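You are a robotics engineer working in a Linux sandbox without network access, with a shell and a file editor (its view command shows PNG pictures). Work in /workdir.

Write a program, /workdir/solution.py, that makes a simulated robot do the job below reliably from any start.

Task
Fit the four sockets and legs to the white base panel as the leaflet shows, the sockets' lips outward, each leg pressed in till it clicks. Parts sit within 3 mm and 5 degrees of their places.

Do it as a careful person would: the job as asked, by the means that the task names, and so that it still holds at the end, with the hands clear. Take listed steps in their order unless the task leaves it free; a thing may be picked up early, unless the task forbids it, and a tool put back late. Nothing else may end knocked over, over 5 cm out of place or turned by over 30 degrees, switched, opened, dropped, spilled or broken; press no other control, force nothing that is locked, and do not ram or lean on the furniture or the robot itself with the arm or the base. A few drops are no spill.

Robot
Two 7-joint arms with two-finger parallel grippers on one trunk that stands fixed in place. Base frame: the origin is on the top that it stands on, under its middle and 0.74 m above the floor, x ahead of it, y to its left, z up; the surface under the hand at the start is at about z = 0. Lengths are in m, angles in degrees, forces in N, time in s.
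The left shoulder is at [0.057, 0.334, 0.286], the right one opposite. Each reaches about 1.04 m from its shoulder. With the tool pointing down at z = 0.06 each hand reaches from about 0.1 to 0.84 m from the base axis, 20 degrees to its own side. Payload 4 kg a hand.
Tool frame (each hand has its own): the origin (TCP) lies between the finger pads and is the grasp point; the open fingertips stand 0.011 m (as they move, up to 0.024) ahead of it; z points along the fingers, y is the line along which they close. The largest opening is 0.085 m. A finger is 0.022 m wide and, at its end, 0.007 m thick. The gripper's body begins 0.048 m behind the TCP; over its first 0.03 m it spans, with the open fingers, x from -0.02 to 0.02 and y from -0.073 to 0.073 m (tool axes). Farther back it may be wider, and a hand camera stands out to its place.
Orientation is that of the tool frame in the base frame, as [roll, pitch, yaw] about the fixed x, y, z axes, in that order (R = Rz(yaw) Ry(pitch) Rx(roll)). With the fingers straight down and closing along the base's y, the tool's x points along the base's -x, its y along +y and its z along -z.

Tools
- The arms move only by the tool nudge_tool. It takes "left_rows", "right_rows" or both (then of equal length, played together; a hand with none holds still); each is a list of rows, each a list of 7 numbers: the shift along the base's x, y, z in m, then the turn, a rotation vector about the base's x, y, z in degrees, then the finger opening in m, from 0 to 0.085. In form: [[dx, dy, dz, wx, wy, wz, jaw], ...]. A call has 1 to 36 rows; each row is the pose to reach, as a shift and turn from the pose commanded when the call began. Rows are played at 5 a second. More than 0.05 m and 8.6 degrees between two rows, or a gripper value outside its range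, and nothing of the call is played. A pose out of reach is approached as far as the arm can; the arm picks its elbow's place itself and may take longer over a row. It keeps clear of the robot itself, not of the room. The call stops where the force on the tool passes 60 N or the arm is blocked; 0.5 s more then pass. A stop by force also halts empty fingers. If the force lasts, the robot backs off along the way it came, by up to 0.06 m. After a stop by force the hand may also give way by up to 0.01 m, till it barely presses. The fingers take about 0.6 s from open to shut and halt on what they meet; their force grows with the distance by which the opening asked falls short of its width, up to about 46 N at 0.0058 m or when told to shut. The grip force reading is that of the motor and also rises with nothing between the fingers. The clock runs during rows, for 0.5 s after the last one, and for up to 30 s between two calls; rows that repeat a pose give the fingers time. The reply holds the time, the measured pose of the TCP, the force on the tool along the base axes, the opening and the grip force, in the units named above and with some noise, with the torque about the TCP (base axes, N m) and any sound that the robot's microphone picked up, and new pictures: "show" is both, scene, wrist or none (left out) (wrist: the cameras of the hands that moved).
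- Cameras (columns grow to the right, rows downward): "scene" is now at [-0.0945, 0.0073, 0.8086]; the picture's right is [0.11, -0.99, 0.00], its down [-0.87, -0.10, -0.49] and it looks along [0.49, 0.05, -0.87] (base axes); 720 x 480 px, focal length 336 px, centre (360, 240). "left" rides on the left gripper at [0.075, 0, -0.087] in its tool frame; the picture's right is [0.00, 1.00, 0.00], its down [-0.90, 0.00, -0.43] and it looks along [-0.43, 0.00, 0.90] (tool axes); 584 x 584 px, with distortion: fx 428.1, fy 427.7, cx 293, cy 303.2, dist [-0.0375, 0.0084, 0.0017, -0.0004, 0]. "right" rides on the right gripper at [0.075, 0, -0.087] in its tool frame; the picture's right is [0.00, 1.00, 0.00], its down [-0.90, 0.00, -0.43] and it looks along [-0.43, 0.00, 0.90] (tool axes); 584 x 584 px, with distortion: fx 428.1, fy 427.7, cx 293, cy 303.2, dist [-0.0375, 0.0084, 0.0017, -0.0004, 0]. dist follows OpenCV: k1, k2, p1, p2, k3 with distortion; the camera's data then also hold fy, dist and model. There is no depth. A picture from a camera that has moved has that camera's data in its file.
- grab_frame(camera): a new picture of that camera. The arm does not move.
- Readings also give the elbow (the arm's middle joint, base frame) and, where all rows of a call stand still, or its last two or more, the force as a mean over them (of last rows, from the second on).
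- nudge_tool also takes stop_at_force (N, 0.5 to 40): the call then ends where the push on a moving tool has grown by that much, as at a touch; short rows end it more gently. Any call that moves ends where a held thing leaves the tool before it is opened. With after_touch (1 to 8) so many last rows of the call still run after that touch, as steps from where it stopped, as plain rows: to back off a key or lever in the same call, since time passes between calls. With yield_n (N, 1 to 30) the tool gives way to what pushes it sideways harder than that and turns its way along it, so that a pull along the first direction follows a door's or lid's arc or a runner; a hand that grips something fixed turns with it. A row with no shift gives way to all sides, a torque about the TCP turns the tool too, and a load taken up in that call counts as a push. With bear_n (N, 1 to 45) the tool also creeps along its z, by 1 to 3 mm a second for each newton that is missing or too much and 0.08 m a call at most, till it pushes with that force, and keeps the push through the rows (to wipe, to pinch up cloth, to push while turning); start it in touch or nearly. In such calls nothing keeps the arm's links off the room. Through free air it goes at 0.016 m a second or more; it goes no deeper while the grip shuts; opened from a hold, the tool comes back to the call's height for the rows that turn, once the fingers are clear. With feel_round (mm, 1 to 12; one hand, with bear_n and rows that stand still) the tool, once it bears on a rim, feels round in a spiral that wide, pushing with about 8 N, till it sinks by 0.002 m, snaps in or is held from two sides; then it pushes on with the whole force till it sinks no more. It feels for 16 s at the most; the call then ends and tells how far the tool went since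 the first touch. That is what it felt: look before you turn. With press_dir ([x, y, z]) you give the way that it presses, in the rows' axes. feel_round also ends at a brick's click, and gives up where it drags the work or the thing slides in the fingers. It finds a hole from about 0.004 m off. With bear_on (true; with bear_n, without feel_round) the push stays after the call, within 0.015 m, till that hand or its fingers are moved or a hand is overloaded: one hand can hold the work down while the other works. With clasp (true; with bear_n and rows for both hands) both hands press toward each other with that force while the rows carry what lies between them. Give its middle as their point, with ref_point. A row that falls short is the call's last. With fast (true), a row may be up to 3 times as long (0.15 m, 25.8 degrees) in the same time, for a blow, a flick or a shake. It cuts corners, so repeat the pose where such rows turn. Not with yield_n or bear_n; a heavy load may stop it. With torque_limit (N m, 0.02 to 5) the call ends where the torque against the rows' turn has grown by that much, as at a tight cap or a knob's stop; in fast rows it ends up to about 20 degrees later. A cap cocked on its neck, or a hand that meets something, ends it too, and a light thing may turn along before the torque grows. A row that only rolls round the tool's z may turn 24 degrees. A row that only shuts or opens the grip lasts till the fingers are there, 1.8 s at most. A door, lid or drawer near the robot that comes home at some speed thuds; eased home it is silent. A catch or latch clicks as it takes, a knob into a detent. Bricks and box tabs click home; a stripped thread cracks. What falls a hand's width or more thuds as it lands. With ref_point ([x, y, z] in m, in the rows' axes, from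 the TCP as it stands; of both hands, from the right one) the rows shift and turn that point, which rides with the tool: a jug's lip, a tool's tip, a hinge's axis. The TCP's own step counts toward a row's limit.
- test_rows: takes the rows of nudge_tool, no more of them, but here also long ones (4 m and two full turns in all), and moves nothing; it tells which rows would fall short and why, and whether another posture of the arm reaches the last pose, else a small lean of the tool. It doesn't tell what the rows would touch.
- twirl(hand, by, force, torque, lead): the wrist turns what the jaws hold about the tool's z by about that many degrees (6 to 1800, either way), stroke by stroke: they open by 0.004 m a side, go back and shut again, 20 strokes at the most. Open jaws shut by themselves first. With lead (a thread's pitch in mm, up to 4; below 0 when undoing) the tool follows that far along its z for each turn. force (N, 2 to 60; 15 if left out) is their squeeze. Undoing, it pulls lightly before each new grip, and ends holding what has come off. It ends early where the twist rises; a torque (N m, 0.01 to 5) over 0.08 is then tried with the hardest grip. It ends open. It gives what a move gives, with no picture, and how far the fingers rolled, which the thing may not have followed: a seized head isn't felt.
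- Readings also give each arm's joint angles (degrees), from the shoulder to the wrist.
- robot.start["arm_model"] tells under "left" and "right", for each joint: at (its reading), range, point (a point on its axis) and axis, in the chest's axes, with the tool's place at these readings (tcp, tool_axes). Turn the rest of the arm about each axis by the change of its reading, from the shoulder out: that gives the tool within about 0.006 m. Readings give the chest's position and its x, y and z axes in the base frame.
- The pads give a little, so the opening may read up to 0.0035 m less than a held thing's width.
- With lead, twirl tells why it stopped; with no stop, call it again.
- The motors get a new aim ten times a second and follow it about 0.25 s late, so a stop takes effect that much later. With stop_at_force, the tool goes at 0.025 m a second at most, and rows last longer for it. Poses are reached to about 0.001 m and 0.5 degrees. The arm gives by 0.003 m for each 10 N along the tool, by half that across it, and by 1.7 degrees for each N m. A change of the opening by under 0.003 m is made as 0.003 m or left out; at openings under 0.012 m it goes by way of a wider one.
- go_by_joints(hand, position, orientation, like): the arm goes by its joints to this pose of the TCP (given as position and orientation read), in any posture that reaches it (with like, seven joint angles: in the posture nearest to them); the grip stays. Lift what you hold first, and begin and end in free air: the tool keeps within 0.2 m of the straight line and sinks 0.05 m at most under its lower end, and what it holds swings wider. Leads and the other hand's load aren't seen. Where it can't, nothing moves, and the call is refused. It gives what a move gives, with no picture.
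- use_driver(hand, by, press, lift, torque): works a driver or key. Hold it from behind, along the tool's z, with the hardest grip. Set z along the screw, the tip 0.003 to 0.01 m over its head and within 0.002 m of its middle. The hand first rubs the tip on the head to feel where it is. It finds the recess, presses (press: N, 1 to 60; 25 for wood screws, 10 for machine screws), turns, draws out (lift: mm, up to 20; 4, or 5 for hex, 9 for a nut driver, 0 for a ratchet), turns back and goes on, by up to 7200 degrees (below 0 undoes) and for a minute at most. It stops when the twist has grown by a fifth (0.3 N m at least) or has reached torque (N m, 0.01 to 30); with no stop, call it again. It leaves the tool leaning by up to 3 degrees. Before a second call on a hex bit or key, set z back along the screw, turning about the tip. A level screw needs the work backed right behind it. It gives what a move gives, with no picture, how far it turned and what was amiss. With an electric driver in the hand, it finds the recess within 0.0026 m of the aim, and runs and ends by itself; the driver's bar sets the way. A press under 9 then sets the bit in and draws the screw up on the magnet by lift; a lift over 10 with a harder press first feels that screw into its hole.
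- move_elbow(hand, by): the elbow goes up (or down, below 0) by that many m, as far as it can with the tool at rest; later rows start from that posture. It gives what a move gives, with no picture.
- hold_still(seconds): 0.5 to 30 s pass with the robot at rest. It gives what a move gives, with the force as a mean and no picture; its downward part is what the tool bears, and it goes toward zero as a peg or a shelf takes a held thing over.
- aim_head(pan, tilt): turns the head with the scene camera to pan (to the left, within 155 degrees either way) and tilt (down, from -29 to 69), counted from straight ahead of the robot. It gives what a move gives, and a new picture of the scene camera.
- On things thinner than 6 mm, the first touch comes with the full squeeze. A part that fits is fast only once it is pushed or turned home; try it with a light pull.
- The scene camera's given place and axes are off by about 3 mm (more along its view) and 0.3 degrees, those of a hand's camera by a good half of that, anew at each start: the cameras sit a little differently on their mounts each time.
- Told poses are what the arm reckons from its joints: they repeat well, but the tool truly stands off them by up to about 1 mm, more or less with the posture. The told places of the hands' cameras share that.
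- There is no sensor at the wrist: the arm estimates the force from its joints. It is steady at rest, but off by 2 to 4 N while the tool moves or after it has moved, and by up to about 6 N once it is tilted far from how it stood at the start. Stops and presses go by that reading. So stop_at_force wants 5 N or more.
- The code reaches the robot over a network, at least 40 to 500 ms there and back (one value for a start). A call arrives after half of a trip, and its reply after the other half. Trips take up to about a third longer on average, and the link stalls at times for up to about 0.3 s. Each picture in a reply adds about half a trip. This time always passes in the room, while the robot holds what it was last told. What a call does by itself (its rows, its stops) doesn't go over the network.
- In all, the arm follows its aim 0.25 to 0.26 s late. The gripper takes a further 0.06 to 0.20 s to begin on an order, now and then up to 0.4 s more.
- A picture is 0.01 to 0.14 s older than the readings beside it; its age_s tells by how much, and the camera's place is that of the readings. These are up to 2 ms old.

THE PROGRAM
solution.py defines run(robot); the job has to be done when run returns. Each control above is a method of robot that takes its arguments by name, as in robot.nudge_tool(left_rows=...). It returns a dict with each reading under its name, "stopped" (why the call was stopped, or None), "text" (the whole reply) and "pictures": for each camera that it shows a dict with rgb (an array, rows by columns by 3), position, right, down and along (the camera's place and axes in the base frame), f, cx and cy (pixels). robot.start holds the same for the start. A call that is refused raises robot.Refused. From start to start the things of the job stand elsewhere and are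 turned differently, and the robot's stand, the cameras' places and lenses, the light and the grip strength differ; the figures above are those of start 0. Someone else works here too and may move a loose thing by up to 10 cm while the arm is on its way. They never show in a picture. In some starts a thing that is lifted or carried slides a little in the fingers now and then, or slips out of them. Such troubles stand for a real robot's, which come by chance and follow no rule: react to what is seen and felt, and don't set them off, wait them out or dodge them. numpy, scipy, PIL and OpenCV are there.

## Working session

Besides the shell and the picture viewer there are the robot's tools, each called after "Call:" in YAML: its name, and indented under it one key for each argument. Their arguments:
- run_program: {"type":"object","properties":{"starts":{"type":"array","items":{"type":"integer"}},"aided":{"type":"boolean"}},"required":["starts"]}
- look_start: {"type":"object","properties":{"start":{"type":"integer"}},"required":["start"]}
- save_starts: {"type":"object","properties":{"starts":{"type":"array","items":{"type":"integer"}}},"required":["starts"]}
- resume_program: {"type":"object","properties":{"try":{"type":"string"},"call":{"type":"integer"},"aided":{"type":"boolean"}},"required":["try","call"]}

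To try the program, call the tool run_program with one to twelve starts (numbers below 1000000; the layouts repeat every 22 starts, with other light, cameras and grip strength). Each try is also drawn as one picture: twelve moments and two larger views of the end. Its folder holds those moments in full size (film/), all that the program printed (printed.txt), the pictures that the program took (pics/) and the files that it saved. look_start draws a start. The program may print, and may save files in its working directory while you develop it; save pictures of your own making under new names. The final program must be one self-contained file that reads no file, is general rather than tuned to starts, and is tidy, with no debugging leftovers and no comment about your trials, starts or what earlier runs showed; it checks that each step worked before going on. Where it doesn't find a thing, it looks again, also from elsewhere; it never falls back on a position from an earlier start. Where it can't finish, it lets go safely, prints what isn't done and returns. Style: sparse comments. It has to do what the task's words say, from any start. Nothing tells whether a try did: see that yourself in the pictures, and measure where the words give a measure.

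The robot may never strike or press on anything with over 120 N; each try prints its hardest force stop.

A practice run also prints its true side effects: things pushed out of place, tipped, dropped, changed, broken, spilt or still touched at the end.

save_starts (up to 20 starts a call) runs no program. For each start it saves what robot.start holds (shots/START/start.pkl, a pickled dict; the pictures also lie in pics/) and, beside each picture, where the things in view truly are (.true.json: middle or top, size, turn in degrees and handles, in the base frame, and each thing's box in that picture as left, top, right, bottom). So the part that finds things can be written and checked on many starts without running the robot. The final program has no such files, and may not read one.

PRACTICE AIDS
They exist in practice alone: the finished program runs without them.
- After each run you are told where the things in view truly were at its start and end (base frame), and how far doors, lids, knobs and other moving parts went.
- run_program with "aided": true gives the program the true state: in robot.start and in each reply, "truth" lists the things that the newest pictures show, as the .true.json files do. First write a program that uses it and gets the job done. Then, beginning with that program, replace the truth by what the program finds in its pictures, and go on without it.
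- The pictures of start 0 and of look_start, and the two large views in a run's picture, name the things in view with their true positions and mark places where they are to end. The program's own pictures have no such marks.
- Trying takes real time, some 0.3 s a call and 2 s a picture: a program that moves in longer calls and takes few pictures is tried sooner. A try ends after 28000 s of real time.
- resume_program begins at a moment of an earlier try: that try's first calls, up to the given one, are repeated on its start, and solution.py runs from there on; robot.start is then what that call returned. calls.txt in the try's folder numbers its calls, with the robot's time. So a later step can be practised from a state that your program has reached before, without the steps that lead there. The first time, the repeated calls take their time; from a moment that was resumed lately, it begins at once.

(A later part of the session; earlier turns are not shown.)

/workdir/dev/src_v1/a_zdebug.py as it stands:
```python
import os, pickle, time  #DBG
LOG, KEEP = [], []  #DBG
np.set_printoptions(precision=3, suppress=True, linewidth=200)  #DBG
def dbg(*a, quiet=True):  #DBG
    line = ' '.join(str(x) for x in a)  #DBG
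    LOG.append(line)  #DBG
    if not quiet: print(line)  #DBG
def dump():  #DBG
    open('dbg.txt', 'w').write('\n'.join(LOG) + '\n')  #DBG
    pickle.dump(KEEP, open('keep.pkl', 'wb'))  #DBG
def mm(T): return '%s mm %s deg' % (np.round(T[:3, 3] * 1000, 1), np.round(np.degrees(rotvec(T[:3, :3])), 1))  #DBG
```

```bash
cd /workdir; ls; cat dev/build.sh; wc -l src/*.py; grep -n "DROP" src/a_zdebug.py
```

```text
__pycache__
dev
pics
runs
shots
solution.py
src
start0
v
#!/bin/sh
# build.sh [final]: concatenates src into solution.py; "final" drops the #DBG lines
cd /workdir
if [ "$1" = final ]; then cat src/*.py | grep -v '#DBG' > solution.py; else cat src/*.py > solution.py; fi
python3 -m py_compile solution.py && wc -l solution.py
  186 src/a_geom.py
   62 src/a_zdebug.py
   39 src/b_parts.py
  177 src/c_view.py
  230 src/d_find.py
  121 src/e_arm.py
  183 src/f_hand.py
  251 src/g_plan.py
  472 src/h_job.py
 1721 total
18:DROP, TUMBLE, ODD, GIVEUP = 0.7, 0.0, 0.0, 0  #DBG
27:                state['part'], state['at'] = arm.held, (rng.integers(1, 32) if rng.random() < DROP * (1 if arm.held.shape is LEG else .25) and state['n'] < 5 else 10 ** 6)  #DBG
```

```bash
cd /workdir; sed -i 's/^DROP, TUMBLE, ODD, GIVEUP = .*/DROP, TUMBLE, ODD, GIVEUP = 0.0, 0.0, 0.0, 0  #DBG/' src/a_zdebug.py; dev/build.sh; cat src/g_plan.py
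```

```text
1721 solution.py


# ---------------------------------------------------------------- planning

DEPTH = {SOCKET: PEG_LENGTH, LEG: LEG_LENGTH - COLLAR_END}
HOME = {SOCKET: np.eye(4), LEG: pose(FLIP, Z * (TUBE_TOP + COLLAR_END))}
# The fingers' gap on each feature. Only the first three hold a part fit for seating.
TUBE, FOOT, SHAFT, SPIGOT, PLATE, FOOT_FACES, PLATE_FACES = 0.041, 0.0528, 0.033, 0.028, 0.057, 0.0115, 0.004
HOVER, SPARE = 0.08, 0.015
PITCHES = np.arange(-68, 43, 2)


class Part:
    """A socket or a leg: where it lies, and its pose in the tool and the fingers' gap once it is taken."""

    def __init__(self, shape, T, seat=None):
        self.shape, self.name, self.T, self.seat = shape, NAMES[shape], T, seat
        self.grip, self.width, self.misses = None, None, 0

    def middle(self):
        return apply(self.T, self.shape.middle)


def pitched(twist, pitch):
    """Fingers down and then pitched; above 0 the camera's side goes down."""
    return turn(Z, twist) @ turn(Y, pitch) @ FLIP


def grasp(spin, lean, point, depth, width):
    """The tool pose, in an upright part's frame, whose fingertips reach past the point by the depth."""
    R = pitched(spin, lean)
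    return pose(R, point + R @ Z * (depth - tip(width)))


def pinches(edge, outward, width):
    """The two grasps that take a level plate by its faces at a point of its edge."""
    for up in (Z, -Z):
        yield 8, False, pose(np.c_[np.cross(outward, up), up, -outward], edge + outward * (tip(width) - 0.011)), width


def socket_grasps():
    for lean in range(-90, 91, 15):
        height = 0.012 + 0.01 * np.cos(np.radians(lean)) + 0.011 * abs(np.sin(np.radians(lean)))
        for spin in range(-180, 180, 15):
            yield abs(spin) / 240 + abs(lean) / 20, -45 <= lean <= 30, grasp(spin, lean, height * Z, 0.01, TUBE), TUBE
    for lean in range(-180, 180, 10):
        for spin in (0, 180):
            yield 2, False, grasp(spin, lean, [0.003, 0, 0.0025], 0.012, PLATE), PLATE
    plate = SOCKET.prisms[0]
    for point, side in zip(plate.rim[::3], plate.side_of[::3]):
        for spin in (-25, 0, 25):
            yield from pinches(np.r_[point, 0.0025], turn(Z, spin) @ plate.normals[side], PLATE_FACES)


def leg_grasps():
    holds = [(0.4, 0.005, 0.02, FOOT), (1, 0.005, 0.012, FOOT), (0, 0.043, 0.011, SHAFT), (0, 0.053, 0.011, SHAFT),
             (0, 0.063, 0.011, SHAFT), (1.5, 0.053, 0.005, SHAFT), (3, 0.098, 0.008, SPIGOT)]
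    for cost, z, depth, width in holds:
        for slant in (30, 45, 60, 68, 76, 83, 90, 105, 120, 135, 150, -30, -45, -68, -90, -112, -135, -150):
            for spin in range(0, 360, 15):
                G = pose(FLIP) @ grasp(spin, -slant, -z * Z, depth, width)
                yield cost + min(abs(slant - 68) / 12, 2.5), 60 <= slant <= 90 and width != SPIGOT, G, width
    for outward in np.c_[circle(1, n=24), np.zeros(24)]:
        yield from pinches(0.027 * outward + 0.006 * Z, outward, FOOT_FACES)


def lie(shape, R):
    """A cost for letting go of a part turned so: a socket should be upright and a leg level."""
    if shape is LEG:
        return abs(90 - angle(R[:, 2], Z)) / 20
    return angle(R[:, 2], Z) / 20 + 0.5 * R[2, 0]


@functools.lru_cache(None)
def grasps_of(shape):
    """Those grasps in which only the pads meet the part: (cost, whether fit for seating, tool pose, gap)."""
    def free(G, width):
        points = np.vstack([hand_points(width + 0.004), hand_points(width + SPARE) - 0.02 * Z])
        points = apply(G, points[points[:, 2] > -0.13])
        points = points[np.linalg.norm(points - shape.middle, axis=1) < 0.06]
        return all(prism.depth(points).max() < -0.0005 for prism in shape.prisms)

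    return [g for g in (socket_grasps if shape is SOCKET else leg_grasps)() if free(*g[2:])]


def best_pitch(shape, grip):
    return min((lie(shape, pitched(0, pitch) @ grip[:3, :3]) + abs(pitch) / 200, pitch) for pitch in PITCHES)


def same_spin(T, like):
    """A leg's pose T, spun about its own axis to be as near to the pose like as it can."""
    return pose(swing(like[:3, 2], T[:3, 2]) @ like[:3, :3], T[:3, 3])


def backed(T, distance):
    return shifted(T, -distance * T[:3, 2])


def cheapest(options, count):
    return sorted(options, key=lambda option: option[0])[:count]


def level_stops(leg, tool):
    """Tool poses that hold a leg level over its place; it is carried so, as it rolls less if it falls."""
    upright, inward = tool @ leg.grip, unit(tool[:3, 2] * [1, 1, 0])
    level = pose(turn(np.cross(Z, inward), 90) @ upright[:3, :3], upright[:3, 3] * [1, 1, 0] - 0.025 * inward)
    return [shifted(level, Z * height) @ inverse(leg.grip) for height in np.arange(0.112, 0.22, 0.02)]


def stops_behind(part, tool, target):
    """Tool poses like the given one, drawn back so far that the held part doesn't hide the target."""
    rays = apply(part.grip, part.shape.corners) - CAMERA_AT
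    aside = max(np.degrees(np.arctan2(rays[:, 0], rays[:, 2])).max() + 10, -15)
    slant = np.clip(-np.degrees(np.arctan2(tool[2, 0], -tool[2, 2])) - aside, -38, 20)
    twist = heading(np.cross(Z, tool[:3, 1]))
    stops = [viewpoint(target, twist, slant, distance, aside) for distance in np.arange(0.18, 0.4, 0.02)]
    return [T for T in stops if T[2, 3] > tool[2, 3] + 0.035] or stops[-1:]


class Table:
    """What is known to be on the table, and plans to handle it."""

    def __init__(self):
        self.panel, self.leaflet, self.boards, self.parts = None, None, [], []
        self.mishaps = []

    def things(self, without=None):
        return [(p.shape, p.T) for p in self.parts if p is not without]

    def terrain(self, without=None):
        return Terrain([(PANEL, self.panel), (LEAFLET, self.leaflet), (SHELVES, pose())]
                       + [(BOARD, T) for T in self.boards] + self.things(without))

    def home(self, shape, seat):
        return self.panel @ SEATS[seat] @ HOME[shape]

    def seated(self, shape, seat):
        return next((p for p in self.parts if p.shape is shape and p.seat == seat), None)

    def standing_legs(self):
        return [(LEG, p.T) for p in self.parts if p.shape is LEG and p.seat is not None]

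    def move_panel(self, T):
        self.panel = pose(turn(Z, heading(T[:3, 0])), [*T[:2, 3], PANEL_TOP])
        for part in self.parts:
            if part.seat is not None:
                part.T = self.home(part.shape, part.seat)

    def in_the_way(self, seat, but=None):
        """The loose parts that lie where this seat's socket or leg is to go."""
        room = apply(self.home(SOCKET, seat), SOCKET_POINTS * [1, 1, 0])
        return [p for p in self.parts if p.seat is None and p is not but
                and Terrain([(p.shape, p.T)]).clearance(room) < 0.006]

    def open_seats(self, part):
        """The seats that can take the part now, the nearest first."""
        seats = [i for i in range(4) if not self.seated(part.shape, i) and not self.in_the_way(i, part)
                 and (part.shape is SOCKET or self.seated(SOCKET, i))]
        return sorted(seats, key=lambda i: np.linalg.norm(self.home(SOCKET, i)[:3, 3] - part.middle()))

    def bad_luck(self, T):
        """A cost for tool poses like those that have failed."""
        return sum(distance < 0.03 and turned < 25 for distance, turned in (apart(T, U) for U in self.mishaps))

    def places(self, arm, part, seat):
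        """Tool poses that put the part in its place, each with a cost."""
        home = self.home(part.shape, seat)
        if part.shape is SOCKET:
            return [(0, home @ inverse(part.grip))]
        tools = [home @ pose(turn(Z, a)) @ inverse(part.grip) for a in range(0, 360, 12)]
        return cheapest(((angle(T[:3, 2] * [1, 1, 0], [0.4, -arm.side, 0]) / 60, T) for T in tools), 16)

    def sight(self, part, seat, start, tool, terrain):
        """A stop on the way from the start to the tool pose, where the camera sees the seat past the held part."""
        if part.shape is LEG and abs((start @ part.grip)[2, 2]) < 0.7:
            stops = level_stops(part, tool)
        else:
            mouth = 0.02 * Z if part.shape is LEG else 0.005 * X
            stops = stops_behind(part, tool, apply(self.home(SOCKET, seat), mouth))
        body = hand_points(part.width, part)
        return next((T for T in stops if terrain.clearance(apply(T, body)) > 0.025), stops[-1])

    def spots(self, part):
        """Tool poses that lay the part down in the middle of the panel, each with a cost."""
        pitch = best_pitch(part.shape, part.grip)[1]
        loose = Terrain(self.things(part))
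        for x, y in [(x, y) for x in (0, -0.05, 0.05) for y in (0, -0.06, 0.06)]:
            spot = apply(self.panel, (x, y, 0))
            room = loose.clearance(spot + np.c_[np.r_[circle(0.05), circle(0.025)], np.zeros(80)])
            for twist in range(-180, 180, 30):
                T = pose(pitched(twist, pitch))
                points, hand = apply(T @ part.grip, part.shape.corners), apply(T, hand_points(part.width + SPARE))
                height = -min(points[:, 2].min(), hand[:, 2].min() - 0.006)
                T = shifted(T, spot + Z * height - apply(T @ part.grip, part.shape.middle) * [1, 1, 0])
                turned = angle((T @ part.grip)[:3, 2], -X) / 90 if part.shape is LEG else 0
                if room > 0:
                    yield turned + crowding(room, 0.02) + np.hypot(x, y) * 5, T

    def plan_delivery(self, arm, joints, start, part, seat, terrain):
        """The best tool pose to put the held part into the seat or, with none, to lay it down: (cost, pose)."""
        empty, body = hand_points(part.width + SPARE), hand_points(part.width, part)
        options, best = [], (np.inf, None)
        for cost, T in self.spots(part) if seat is None else self.places(arm, part, seat):
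            clearance = terrain.clearance(apply(T, empty))
            if clearance > 0.003:
                options.append((cost + crowding(clearance, 0.012) + self.bad_luck(T) + arm.chain.awkward(T), T))
        for cost, T in cheapest(options, 10):
            if cost >= best[0] - 0.3:
                break
            above = shifted(T, Z * 0.06)
            first = above if seat is None else self.sight(part, seat, start, T, terrain)
            _, there = arm.route(joints, start, first, terrain, body)
            down = there and arm.chain.follow(there[-1], stretch(first, above) + stretch(above, shifted(T, -Z * 0.01)))
            if down and arm.has_room(down[-1], terrain):
                cost += arm.chain.strain(there[-1:] + down)
                if cost < best[0]:
                    best = cost, T
                    self.note = np.degrees(down[-1]).round(), round(heading(T[:3, 2]))  #DBG
        return best

    def plan_grasp(self, arm, part, seat):
        """The best way to take the part to the seat or, with none, to lay it down better: (cost, grip, gap)."""
        if part.shape is LEG:
            part.T = part.T @ pose(turn(Z, heading(Z @ part.T[:3, :3])))
        everything, others = self.terrain(), self.terrain(part)
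        options, best = [], (np.inf, None, None)
        for cost, seats, tool, width in grasps_of(part.shape):
            G = part.T @ tool
            tilt = angle(G[:3, 2], -Z)
            if tilt < 80 and (seats or seat is None):
                cost = cost if seat is not None else cost / 5 + best_pitch(part.shape, inverse(tool))[0]
                cost += max(tilt - 25, 0) / 30 + abs(G[2, 1]) * (4 if part.shape is LEG else 1) + self.bad_luck(G)
                cost += max(arm.chain.awkward(G), arm.chain.awkward(backed(G, HOVER)))
                clearance = min(others.clearance(apply(backed(G, d), hand_points(width + extra)))
                                for d, extra in ((0, 0), (0, SPARE), (0.015, SPARE), (0.04, SPARE)))
                if clearance > -0.002:
                    options.append((cost + crowding(clearance, 0.008), G, width))
        for cost, G, width in cheapest(options, 40):
            if cost >= best[0] - 0.5:
                break
            hover, lifted = backed(G, HOVER), shifted(G, Z * 0.06)
            _, there = arm.route(arm.joints, arm.aim, hover, everything, hand_points(OPEN))
            postures = there and arm.chain.follow(there[-1], stretch(hover, G) + stretch(G, lifted))
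            if postures and arm.has_room(postures[len(postures) // 2], everything):
                part.grip, part.width = inverse(G) @ part.T, width
                cost += arm.chain.strain(there[-1:] + postures)
                cost += self.plan_delivery(arm, postures[-1], lifted, part, seat, others)[0]
                if cost < best[0]:
                    best = cost, part.grip, width
                    self.notes = 'tilt %.0f' % angle(G[:3, 2], -Z), width, np.degrees(there[-1]).round(), self.note  #DBG
        return best
```

```bash
cd /workdir; cat src/h_job.py
```

```text
# ---------------------------------------------------------------- the job

SEAT_NAMES = ("near left", "far left", "near right", "far right")
HOLE_AREA = box(-0.03, 0.04, 0.014, 0, 0.001)
PATIENCE = 14  # steps without progress


class Job(Table):
    def __init__(self, robot):
        super().__init__()
        self.robot, self.patterns = robot, all_patterns()
        self.arms = [Arm(robot, "left", 1), Arm(robot, "right", -1)]
        self.clicked, self.pressed = set(), [0] * 4
        self.surveys, self.searches, self.stale, self.finished = 0, 0, True, False
        self.read_scene(robot.start)
        self.centre, self.busy = self.panel[0, 3], self.arms[0]

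    # ------------------------------------------------------------ moving

    def go(self, arm, goal, **options):
        poses, _ = arm.route(arm.joints, arm.aim, goal, self.terrain(), hand_points(arm.gap, arm.held))
        if poses is None:
            raise Trouble("the %s arm has no way there" % arm.name)
        arm.play(poses + [goal], **options)

    def park(self, arm):
        """Takes the arm to its side of the table, in the posture that it had there at first."""
        spot = pose(downward(0), (self.centre - 0.04, 0.47 * arm.side, 0.32))
        try:
            if apart(arm.aim, spot)[0] > 0.01:
                self.go(arm, spot)
        except Trouble:
            if arm.rest is None:
                raise
            lowest = apply(arm.aim, hand_points(arm.gap, arm.held))[:, 2].min()
            arm.move(shifted(arm.aim, Z * max(0.2 - lowest, 0.01)))
        if arm.rest is None:
            arm.rest = arm.joints
        elif np.degrees(np.abs(arm.joints - arm.rest).max()) > 10:
            arm.take_posture(arm.rest, spot)

    # ------------------------------------------------------------ looking

    def read_scene(self, reply):
        scene = View(reply["pictures"]["scene"])
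        scene.sort_colours(np.mean([table_blueness([scene], side) for side in (1, -1)]))
        self.move_panel(find_panel([scene]))
        self.leaflet = find_leaflet(scene, self.panel)

    def look(self, arm, sights, needed=0):
        """Views from those of the sights, each (target, twist, slant, distance), that the arm can reach."""
        views, terrain, body = [], self.terrain(), hand_points(arm.gap, arm.held)
        for target, twist, slant, distance in sights:
            goal = viewpoint(np.array(target), twist * arm.side, slant, distance)
            poses, _ = arm.route(arm.joints, arm.aim, goal, terrain, body)
            if poses and terrain.clearance(apply(goal, body)) > 0.02:
                arm.play(poses + [goal], look=True)
                views.append(arm.view(self.panel).behind([(LEAFLET, self.leaflet)] + arm.load()))
        if len(views) < needed:
            raise Trouble("the %s arm can't get a view" % arm.name)
        return views

    def overview(self, arm, thorough=False):
        """Sights of the arm's side; they differ a little from one survey to the next."""
        sights = [(0.01, 0.2, -90, 15, 0.5), (0.01, 0.3, 0, 0, 0.5), (0.01, 0.38, 90, 15, 0.5)]
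        if thorough:
            sights += [(0.12, 0.45, 60, -10, 0.42), (-0.2, 0.42, 20, 25, 0.45),
                       (-0.15, 0.15, -30, 20, 0.4), (0.1, 0.08, -70, 0, 0.4)]
        change = (0, 15, -15, 8, -8)[self.surveys % 5]
        return [((self.centre + x, y * arm.side, 0), twist + change, slant, distance)
                for x, y, twist, slant, distance in sights]

    def set_up(self, arm):
        """Views the arm's side and learns how its camera sits and how it renders the table."""
        end = apply(self.panel, (0, 0.15 * arm.side, 0))
        views = self.look(arm, [(end, -90, 15, 0.27)] + self.overview(arm) + [(end, 90, 15, 0.27)], 3)
        brown = table_blueness(views, arm.side)
        for view in views:
            view.sort_colours(brown)
        mount, panel = calibrate(views, best_panel(views, [self.panel]))
        dbg('mount', mm(mount), 'panel', mm(panel), 'support', np.array([support(PANEL, panel, [v]) for v in views]))  #DBG
        if min(support(PANEL, panel, [view]) for view in views) < CONVINCING[PANEL]:
            raise Trouble("the views of the panel don't agree")
        arm.mount, arm.brown = mount, brown
        self.move_panel(panel)
        return views[1:-1]

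    def survey(self, arm, thorough):
        """Finds the panel and the parts on the arm's side. Returns the doubtful finds: (rating, arm, point)."""
        last = self.panel
        self.read_scene(self.robot.grab_frame(camera="scene"))
        if arm.brown is None:
            self.centre = self.panel[0, 3]
            views = self.set_up(arm)
        else:
            views = self.look(arm, self.overview(arm, thorough), 1)
            self.move_panel(best_panel(views, [last, self.panel]))
            dbg('panel', mm(self.panel), 'support %.2f' % support(PANEL, self.panel, views))  #DBG
        for view in views:
            view.sort_colours(arm.brown, self.panel)
        for seat in range(4):
            if SEATS[seat][1, 3] * arm.side > 0:
                self.inspect_seat(seat, views)
        nearest = 0.08 if thorough else self.centre - 0.24
        bounds, doubts = (nearest, self.centre + 0.24, *sorted((-0.02 * arm.side, 0.6 * arm.side))), []
        for rating, shape, T in find_parts(self.patterns, views, bounds, self.things()):
            if rating > SURE[shape]:
                self.parts.append(Part(shape, T))
                dbg('found', NAMES[shape], mm(T))  #DBG
            else:
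                doubts.append((rating / SURE[shape], arm, apply(T, shape.middle)))
        self.park(arm)
        return doubts

    def look_closer(self, arm, point):
        views = self.look(arm, [(point, twist, 12, 0.3) for twist in (-50, 10, 70)])
        self.park(arm)
        rating, shape, T = identify(self.patterns, views, point)  #DBG
        dbg('closer', point, len(views), 'rating %.2f' % rating, NAMES[shape], mm(T))  #DBG
        return rating, shape, T  #DBG
        return identify(self.patterns, views, point)

    def admit(self, finds, least):
        """Takes the best of the finds for the parts that are missing."""
        for rating, shape, T in sorted(finds, key=lambda find: -find[0]):
            if rating > least[shape] and self.lacks(shape) and stands_alone(shape, T, self.things()):
                self.parts.append(Part(shape, T))

    def lacks(self, *shapes):
        parts = self.parts + [arm.held for arm in self.arms if arm.held]
        return any(sum(part.shape is shape for part in parts) < 4 for shape in shapes)

    def take_stock(self):
        """Finds everything anew. While a part is missing it looks closer, and then from more sides."""
        for thorough in (False, True):
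            self.parts, doubts, finds = [p for p in self.parts if p.seat is not None], [], []
            for self.busy in self.arms[::-1]:
                doubts += self.survey(self.busy, thorough)
            self.surveys += 1
            while doubts and self.lacks(SOCKET, LEG):
                _, self.busy, point = max(doubts, key=lambda doubt: doubt[0])
                finds.append(self.look_closer(self.busy, point))
                self.admit(finds, CONVINCING)
                doubts = [doubt for doubt in doubts if np.linalg.norm(doubt[2] - point) > 0.035]
            self.admit(finds, FAINT)
            if not self.lacks(SOCKET, LEG):
                break
        found = boards_under([p.T for p in self.loose(LEG)])
        self.boards = found + [T for T in self.boards if all(T[1, 3] * U[1, 3] < 0 for U in found)]
        self.stale = False

    def inspect_seat(self, seat, views):
        """Sees whether the seat has its socket and its leg."""
        for shape in (LEG, SOCKET):
            known, home = self.seated(shape, seat), self.home(shape, seat)
            if known:
                self.parts.remove(known)
            free = [view.behind(self.standing_legs()) for view in views]
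            T = fit(shape, home, free, (3, 2, 1.5, 1), (0.003,) * 3 + (0.05,) * 3)
            distance, turned = unlike(shape, T, home)
            rating = support(shape, T, free)
            dbg('seat', seat, NAMES[shape], 'known' if known else '', 'off %.1f mm %.1f deg rating %.2f' % (distance * 1000, turned, rating))  #DBG
            if rating > (FAINT if known else CONVINCING)[shape] and distance < 0.004 and turned < 5:
                self.parts.append(Part(shape, home, seat))
            elif shape is LEG:
                self.clicked.discard(seat)
                self.pressed[seat] = 0

    def track_panel(self, arm, view, seat):
        """Fits the panel with its sockets to the view and checks the seat. Returns the panel's pose as seen."""
        view, bodies = view.behind([(LEAFLET, self.leaflet)] + arm.load()), []
        for i in range(4):
            if self.seated(SOCKET, i):
                bodies.append((SOCKET, SEATS[i], view.behind([t for t in self.things() if t[0] is LEG])))
        bare = view.behind(self.things())
        T = fit_together(bodies + [(PANEL, np.eye(4), bare)], self.panel, (6, 4, 2.5, 1.5, 1, 0.7),
                         (0.02, 0.02, 0.0007, 0.002, 0.002, 0.2))
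        if self.seated(SOCKET, seat):
            rating = support(SOCKET, T @ SEATS[seat], [bodies[0][2]])
        else:
            rating = support(PANEL, T, [bare.masked(bare.cover([apply(T @ SEATS[seat], HOLE_AREA)]))])
        dbg('panel moved', mm(inverse(self.panel) @ T), 'support %.2f seat %.2f' % (support(PANEL, T, [bare]), rating))  #DBG
        if rating < 0.15:
            raise Trouble("the %s seat isn't as expected" % SEAT_NAMES[seat])
        self.move_panel(T)
        return T

    def check_lying(self, arm, part):
        """The part's pose in the picture at hand."""
        view = arm.view(self.panel)
        T = fit(part.shape, part.T, [view], (5, 3, 2, 1.5, 1), (0.003,) * 3 + (0.05,) * 3)
        rating = support(part.shape, T, [view])
        dbg('lying', part.name, 'moved', (difference(T, part.T) * np.r_[[1e3] * 3, [57.3] * 3]).round(1), 'rating %.2f' % rating)  #DBG
        if rating < FAINT[part.shape]:
            raise Trouble("the %s isn't where it was" % part.name)
        return T

    def check_held(self, arm):
        """Finds how the part sits in the fingers now; it may have slid or swung."""
        part, view = arm.held, arm.view(self.panel)
        plain = copy.copy(view)
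        plain.grey = np.maximum(view.grey, 0.4)

        def tried(starts, reaches):
            fits = [fit(part.shape, T, [plain], reaches) for T in starts]
            between = [T for T in fits if abs((inverse(arm.pose) @ T)[1, 3] - part.grip[1, 3]) < 0.004]
            return sorted(((support(part.shape, T, [plain]), T) for T in between), key=lambda t: -t[0])

        def moved(x, z, pivot):
            return arm.pose @ pose(turn(Y, pivot), (x * MM, 0, z * MM)) @ part.grip

        fine = (3, 2, 1.2, 0.8, 0.6, 0.5)
        fits = tried([shifted(moved(0, 0, pivot), -Z * slide) for pivot in (0, -6, 6) for slide in (0, 0.004)], fine)
        if not fits or fits[0][0] < 0.3:
            starts = [moved(x, z, pivot) for x in range(-18, 7, 6) for z in range(-3, 22, 6)
                      for pivot in range(-60, 61, 12)]
            fits = tried([T for _, T in fits[:1] + tried(starts, (4, 3, 1.5))[:10]], fine)
            dbg('wide search')  #DBG
        if not fits or fits[0][0] < 0.2:
            part.misses += 1
            raise Miss("can't make out the %s in the fingers" % part.name)
        T = fits[0][1]
        grip = same_spin(inverse(arm.pose) @ T, part.grip) if part.shape is LEG else inverse(arm.pose) @ T
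        dbg('held', part.name, 'slid', ((grip - part.grip)[:3, 3] * 1e3).round(1), 'turned %.1f' % unlike(part.shape, grip, part.grip)[1], 'ratings', np.array([t[0] for t in fits[:6]]).round(2))  #DBG
        part.grip = grip
        if part.shape is LEG and angle(T[:3, 2], T[:3, 3] - view.T[:3, 3]) < 14:
            part.misses += 2
        return view

    # ------------------------------------------------------------ handling

    def pick(self, arm, part, grip, width):
        self.mishaps.append(part.T @ inverse(grip))
        for distance, jaw in ((HOVER, OPEN), (0.04, width + SPARE)):
            self.go(arm, backed(part.T @ inverse(grip), distance), jaw=jaw, look=True)
            T = self.check_lying(arm, part)
            part.T = same_spin(T, part.T) if part.shape is LEG else T
        if arm.creep(part.T @ inverse(grip), 0.005, 10):
            raise Trouble("the fingers met something on their way to the %s" % part.name)
        arm.grip(width - 0.009)
        if abs(arm.gap - width) > 0.0025:
            raise Trouble("the fingers didn't get the %s" % part.name)
        self.mishaps.pop()
        self.parts.remove(part)
        arm.held, part.grip, part.width = part, grip, width
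        arm.move(shifted(arm.aim, Z * 0.06), look=True)
        self.check_held(arm)

    def let_go(self, arm, **options):
        width, arm.held = arm.held.width, None
        arm.grip(width + SPARE)
        arm.move(backed(arm.aim, 0.07), jaw=OPEN, **options)

    def lay_down(self, arm):
        """Lays the held part on the panel, to be taken up anew."""
        part = arm.held
        _, tool = self.plan_delivery(arm, arm.joints, arm.aim, part, None, self.terrain())
        if tool is None:
            raise Trouble("no room to lay the %s down" % part.name)
        dbg('== lay down', part.name, mm(tool @ part.grip))  #DBG
        self.go(arm, shifted(tool, Z * 0.06))
        arm.creep(tool, 0.003, 8)
        self.let_go(arm)
        self.stale = True

    def deliver(self, arm):
        """Puts the held part into a seat or, where it is held too badly for that, lays it down."""
        part = arm.held
        for seat in self.open_seats(part) if part.misses < 2 and part.width in (TUBE, FOOT, SHAFT) else ():
            _, tool = self.plan_delivery(arm, arm.joints, arm.aim, part, seat, self.terrain())
            if tool is not None:
                return self.insert(arm, seat, tool)
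        self.lay_down(arm)

    def insert(self, arm, seat, tool):
        """Puts the held part into the seat, by about this tool pose, and lets go."""
        part, depth = arm.held, DEPTH[arm.held.shape]
        place = inverse(self.panel) @ tool @ part.grip
        part.misses += 1
        self.go(arm, self.sight(part, seat, arm.aim, tool, self.terrain()), look=True)
        place = self.track_panel(arm, self.check_held(arm), seat) @ place

        def above(height):
            if part.misses > 2:
                raise Miss("the %s has swung round in the fingers" % part.name)
            return shifted(place, Z * height) @ inverse(part.grip)

        self.go(arm, above(depth + 0.012), look=True)
        self.check_held(arm)
        arm.move(above(depth + 0.005))
        clicks = arm.clicks
        arm.creep(above(-0.004), 0.0015, 10, look=True)
        self.check_held(arm)
        height = (arm.pose @ part.grip)[2, 3] - place[2, 3]
        dbg('%s %d height %.1f' % (part.name, seat, height * 1000))  #DBG
        if height > depth / 3:
            raise Miss("the %s didn't go in" % part.name)
        part.T, part.seat = self.home(part.shape, seat), seat
        self.parts.append(part)
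        if arm.clicks > clicks and part.shape is LEG:
            self.clicked.add(seat)
        self.let_go(arm, look=True)
        distance, turned = unlike(part.shape, self.check_lying(arm, part), part.T)
        if distance > 0.005 or turned > 5:
            raise Trouble("the %s doesn't sit right" % part.name)
        if part.shape is LEG and seat not in self.clicked:
            self.press(arm, seat)

    def press(self, arm, seat):
        """Presses a leg home with shut fingers, harder and harder till it clicks."""
        sole, terrain, body, options = self.home(LEG, seat)[:3, 3], self.terrain(), hand_points(OPEN), []
        for twist in range(0, 360, 30):
            T = pose(downward(twist), sole + Z * (tip(0) + 0.025))
            poses, postures = arm.route(arm.joints, arm.aim, T, terrain, body)
            if poses and terrain.clearance(apply(shifted(T, -Z * 0.025), HAND)) > 0.01:
                options.append((arm.chain.strain(postures[-1:]) + len(poses) / 30, T))
        if not options:
            raise Trouble("can't get above the %s leg" % SEAT_NAMES[seat])
        self.go(arm, cheapest(options, 1)[0][1], jaw=0)
        arm.play([arm.aim] * 2)
        idle, clicks = arm.force[2], arm.clicks
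        touched = arm.creep(shifted(arm.aim, -Z * 0.033), 0.002, 8)
        dbg('touch at %.1f' % ((arm.pose[2, 3] - tip(0) - sole[2]) * 1000))  #DBG
        if not touched or abs(arm.pose[2, 3] - tip(0) - sole[2]) > 0.008:
            raise Trouble("the %s leg isn't as expected" % SEAT_NAMES[seat])
        self.pressed[seat] += 1
        for _ in range(10):
            missing = 52 - max(arm.force[2] - idle, arm.force[2])
            if arm.clicks > clicks or missing < 2:
                break
            step = -Z * min(missing, 12) * 0.28 * MM
            arm.play([shifted(arm.aim, step * k) for k in (0.5, 1, 1)], pressing=True)
        dbg('press %d' % seat, 'force %.0f' % (arm.force[2] - idle), 'click' if arm.clicks > clicks else 'NO CLICK', 'at %.1f' % ((arm.pose[2, 3] - tip(0) - sole[2]) * 1000))  #DBG
        if arm.clicks > clicks:
            self.clicked.add(seat)
        arm.move(shifted(arm.pose, Z * 0.04))
        arm.play([arm.aim], OPEN)

    def withdraw(self, arm):
        """Gets the hand out of whatever it was doing."""
        if arm.held is None and arm.aim[2, 3] < 0.2:
            arm.grip(max(arm.jaw, arm.gap + 0.012))
            arm.move(backed(arm.aim, 0.05))
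        arm.move(shifted(arm.aim, Z * (0.04 if arm.aim[2, 3] < 0.25 else 0)), jaw=None if arm.held else OPEN)

    # ------------------------------------------------------------ the order of work

    def arms_for(self, point):
        return sorted(self.arms, key=lambda arm: -arm.side * point[1])

    def loose(self, shape):
        return [p for p in self.parts if p.shape is shape and p.seat is None]

    def best_of(self, choices):
        """Of the choices, each (cost, arm, part, seat), the best that can be done: (arm, part, seat, grip, gap)."""
        best = np.inf, None
        for cost, arm, part, seat in cheapest(choices, None):
            if cost + 2 > best[0]:
                break
            effort, grip, width = self.plan_grasp(arm, part, seat)
            dbg('plan', arm.name, part.name, part.middle(), seat, 'cost %.2f + %.2f' % (cost, effort), self.notes if grip is not None else '')  #DBG
            if cost + effort < best[0]:
                best = cost + effort, (arm, part, seat, grip, width)
        return best[1]

    def choose(self, shape):
        """A part to seat or, where that is too hard, one to lay down better or out of the way."""
        choices, hindrances = [], self.loose(shape)
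        for seat in range(4):
            target = self.home(shape, seat)[:3, 3]
            if not self.seated(shape, seat):
                hindrances += self.in_the_way(seat)
            for part in self.loose(shape):
                if seat in self.open_seats(part):
                    for rank, arm in enumerate(self.arms_for(part.middle() + 0.5 * target)):
                        choices.append((np.linalg.norm(target - part.middle()) * 5 + 2 * rank, arm, part, seat))
        for part in dict.fromkeys(hindrances):
            central = np.linalg.norm(part.middle() - self.panel[:3, 3]) < 0.09
            for rank, arm in enumerate(self.arms_for(part.middle())):
                choices.append((5 + 10 * central + 2 * rank, arm, part, None))
        return self.best_of(choices)

    def step(self):
        """Does the next step. Tells whether there was one."""
        for self.busy in self.arms:
            if self.busy.held:
                self.deliver(self.busy)
                return True
        for seat in range(4):
            if self.seated(LEG, seat) and seat not in self.clicked and self.pressed[seat] < 2:
                self.busy = self.arms_for(self.home(LEG, seat)[:3, 3])[0]
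                self.press(self.busy, seat)
                return True
        for shape in (SOCKET, LEG):
            if all(self.seated(shape, seat) for seat in range(4)):
                continue
            choice = self.choose(shape)
            if choice:
                self.busy, part, seat, grip, width = choice
                dbg('== step', self.busy.name, part.name, part.middle(), seat, mm(grip), width)  #DBG
                self.pick(self.busy, part, grip, width)
                (self.lay_down if seat is None else self.deliver)(self.busy)
                return True
            if self.searches < 3:
                self.searches += 1
                raise Trouble("found no %s that can be taken" % NAMES[shape])
        return False

    def advance(self):
        """Looks round if that is due and does a step. The work ends when a fresh look finds no step to do."""
        looking = self.stale
        for self.busy in self.arms:
            if looking or not self.busy.held:
                self.park(self.busy)
        if looking:
            self.take_stock()
        if not self.step():
            self.finished, self.stale = looking, True

    def missing(self):
        parts = ["the %s %s" % (name, NAMES[shape]) for shape in (SOCKET, LEG)
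                 for seat, name in enumerate(SEAT_NAMES) if not self.seated(shape, seat)]
        return parts + ["the click of the %s leg" % name for seat, name in enumerate(SEAT_NAMES)
                        if seat not in self.clicked]

    def set_free(self, arm):
        """Leaves the hand empty and out of the way."""
        if arm.held and self.attempt(self.lay_down, arm):
            self.attempt(self.withdraw, arm)
        if arm.held:
            arm.creep(shifted(arm.aim, -Z * arm.aim[2, 3]), 0.003, 8)
            self.let_go(arm)
        self.park(arm)

    def attempt(self, step, *arguments):
        """Runs the step. Returns its trouble, if it had any."""
        try:
            step(*arguments)
        except (Trouble, self.robot.Refused, np.linalg.LinAlgError) as trouble:
            print("Trouble: %s" % trouble)
            dbg('!! t%.0f' % self.busy.reply['clock'], trouble)  #DBG
            return trouble

    def work(self):
        fewest, patience = np.inf, 0
        while not self.finished:
            if len(self.missing()) < fewest:
                fewest, patience = len(self.missing()), PATIENCE
            if patience == 0:
                break
            patience -= 1
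            trouble = self.attempt(self.advance)
            if trouble:
                self.stale |= not isinstance(trouble, Miss)
                self.attempt(self.withdraw, self.busy)
        for arm in self.arms:
            self.attempt(self.set_free, arm)
        missing = self.missing()
        print("Not done: " + ", ".join(missing) if missing else "Done: four sockets and four legs are in.")


def run(robot):
    try:  #DBG
        job = Job(robot)  #DBG
        sabotage(robot, job)  #DBG
        job.work()  #DBG
    finally:  #DBG
        dump()  #DBG
    return  #DBG
    Job(robot).work()
```

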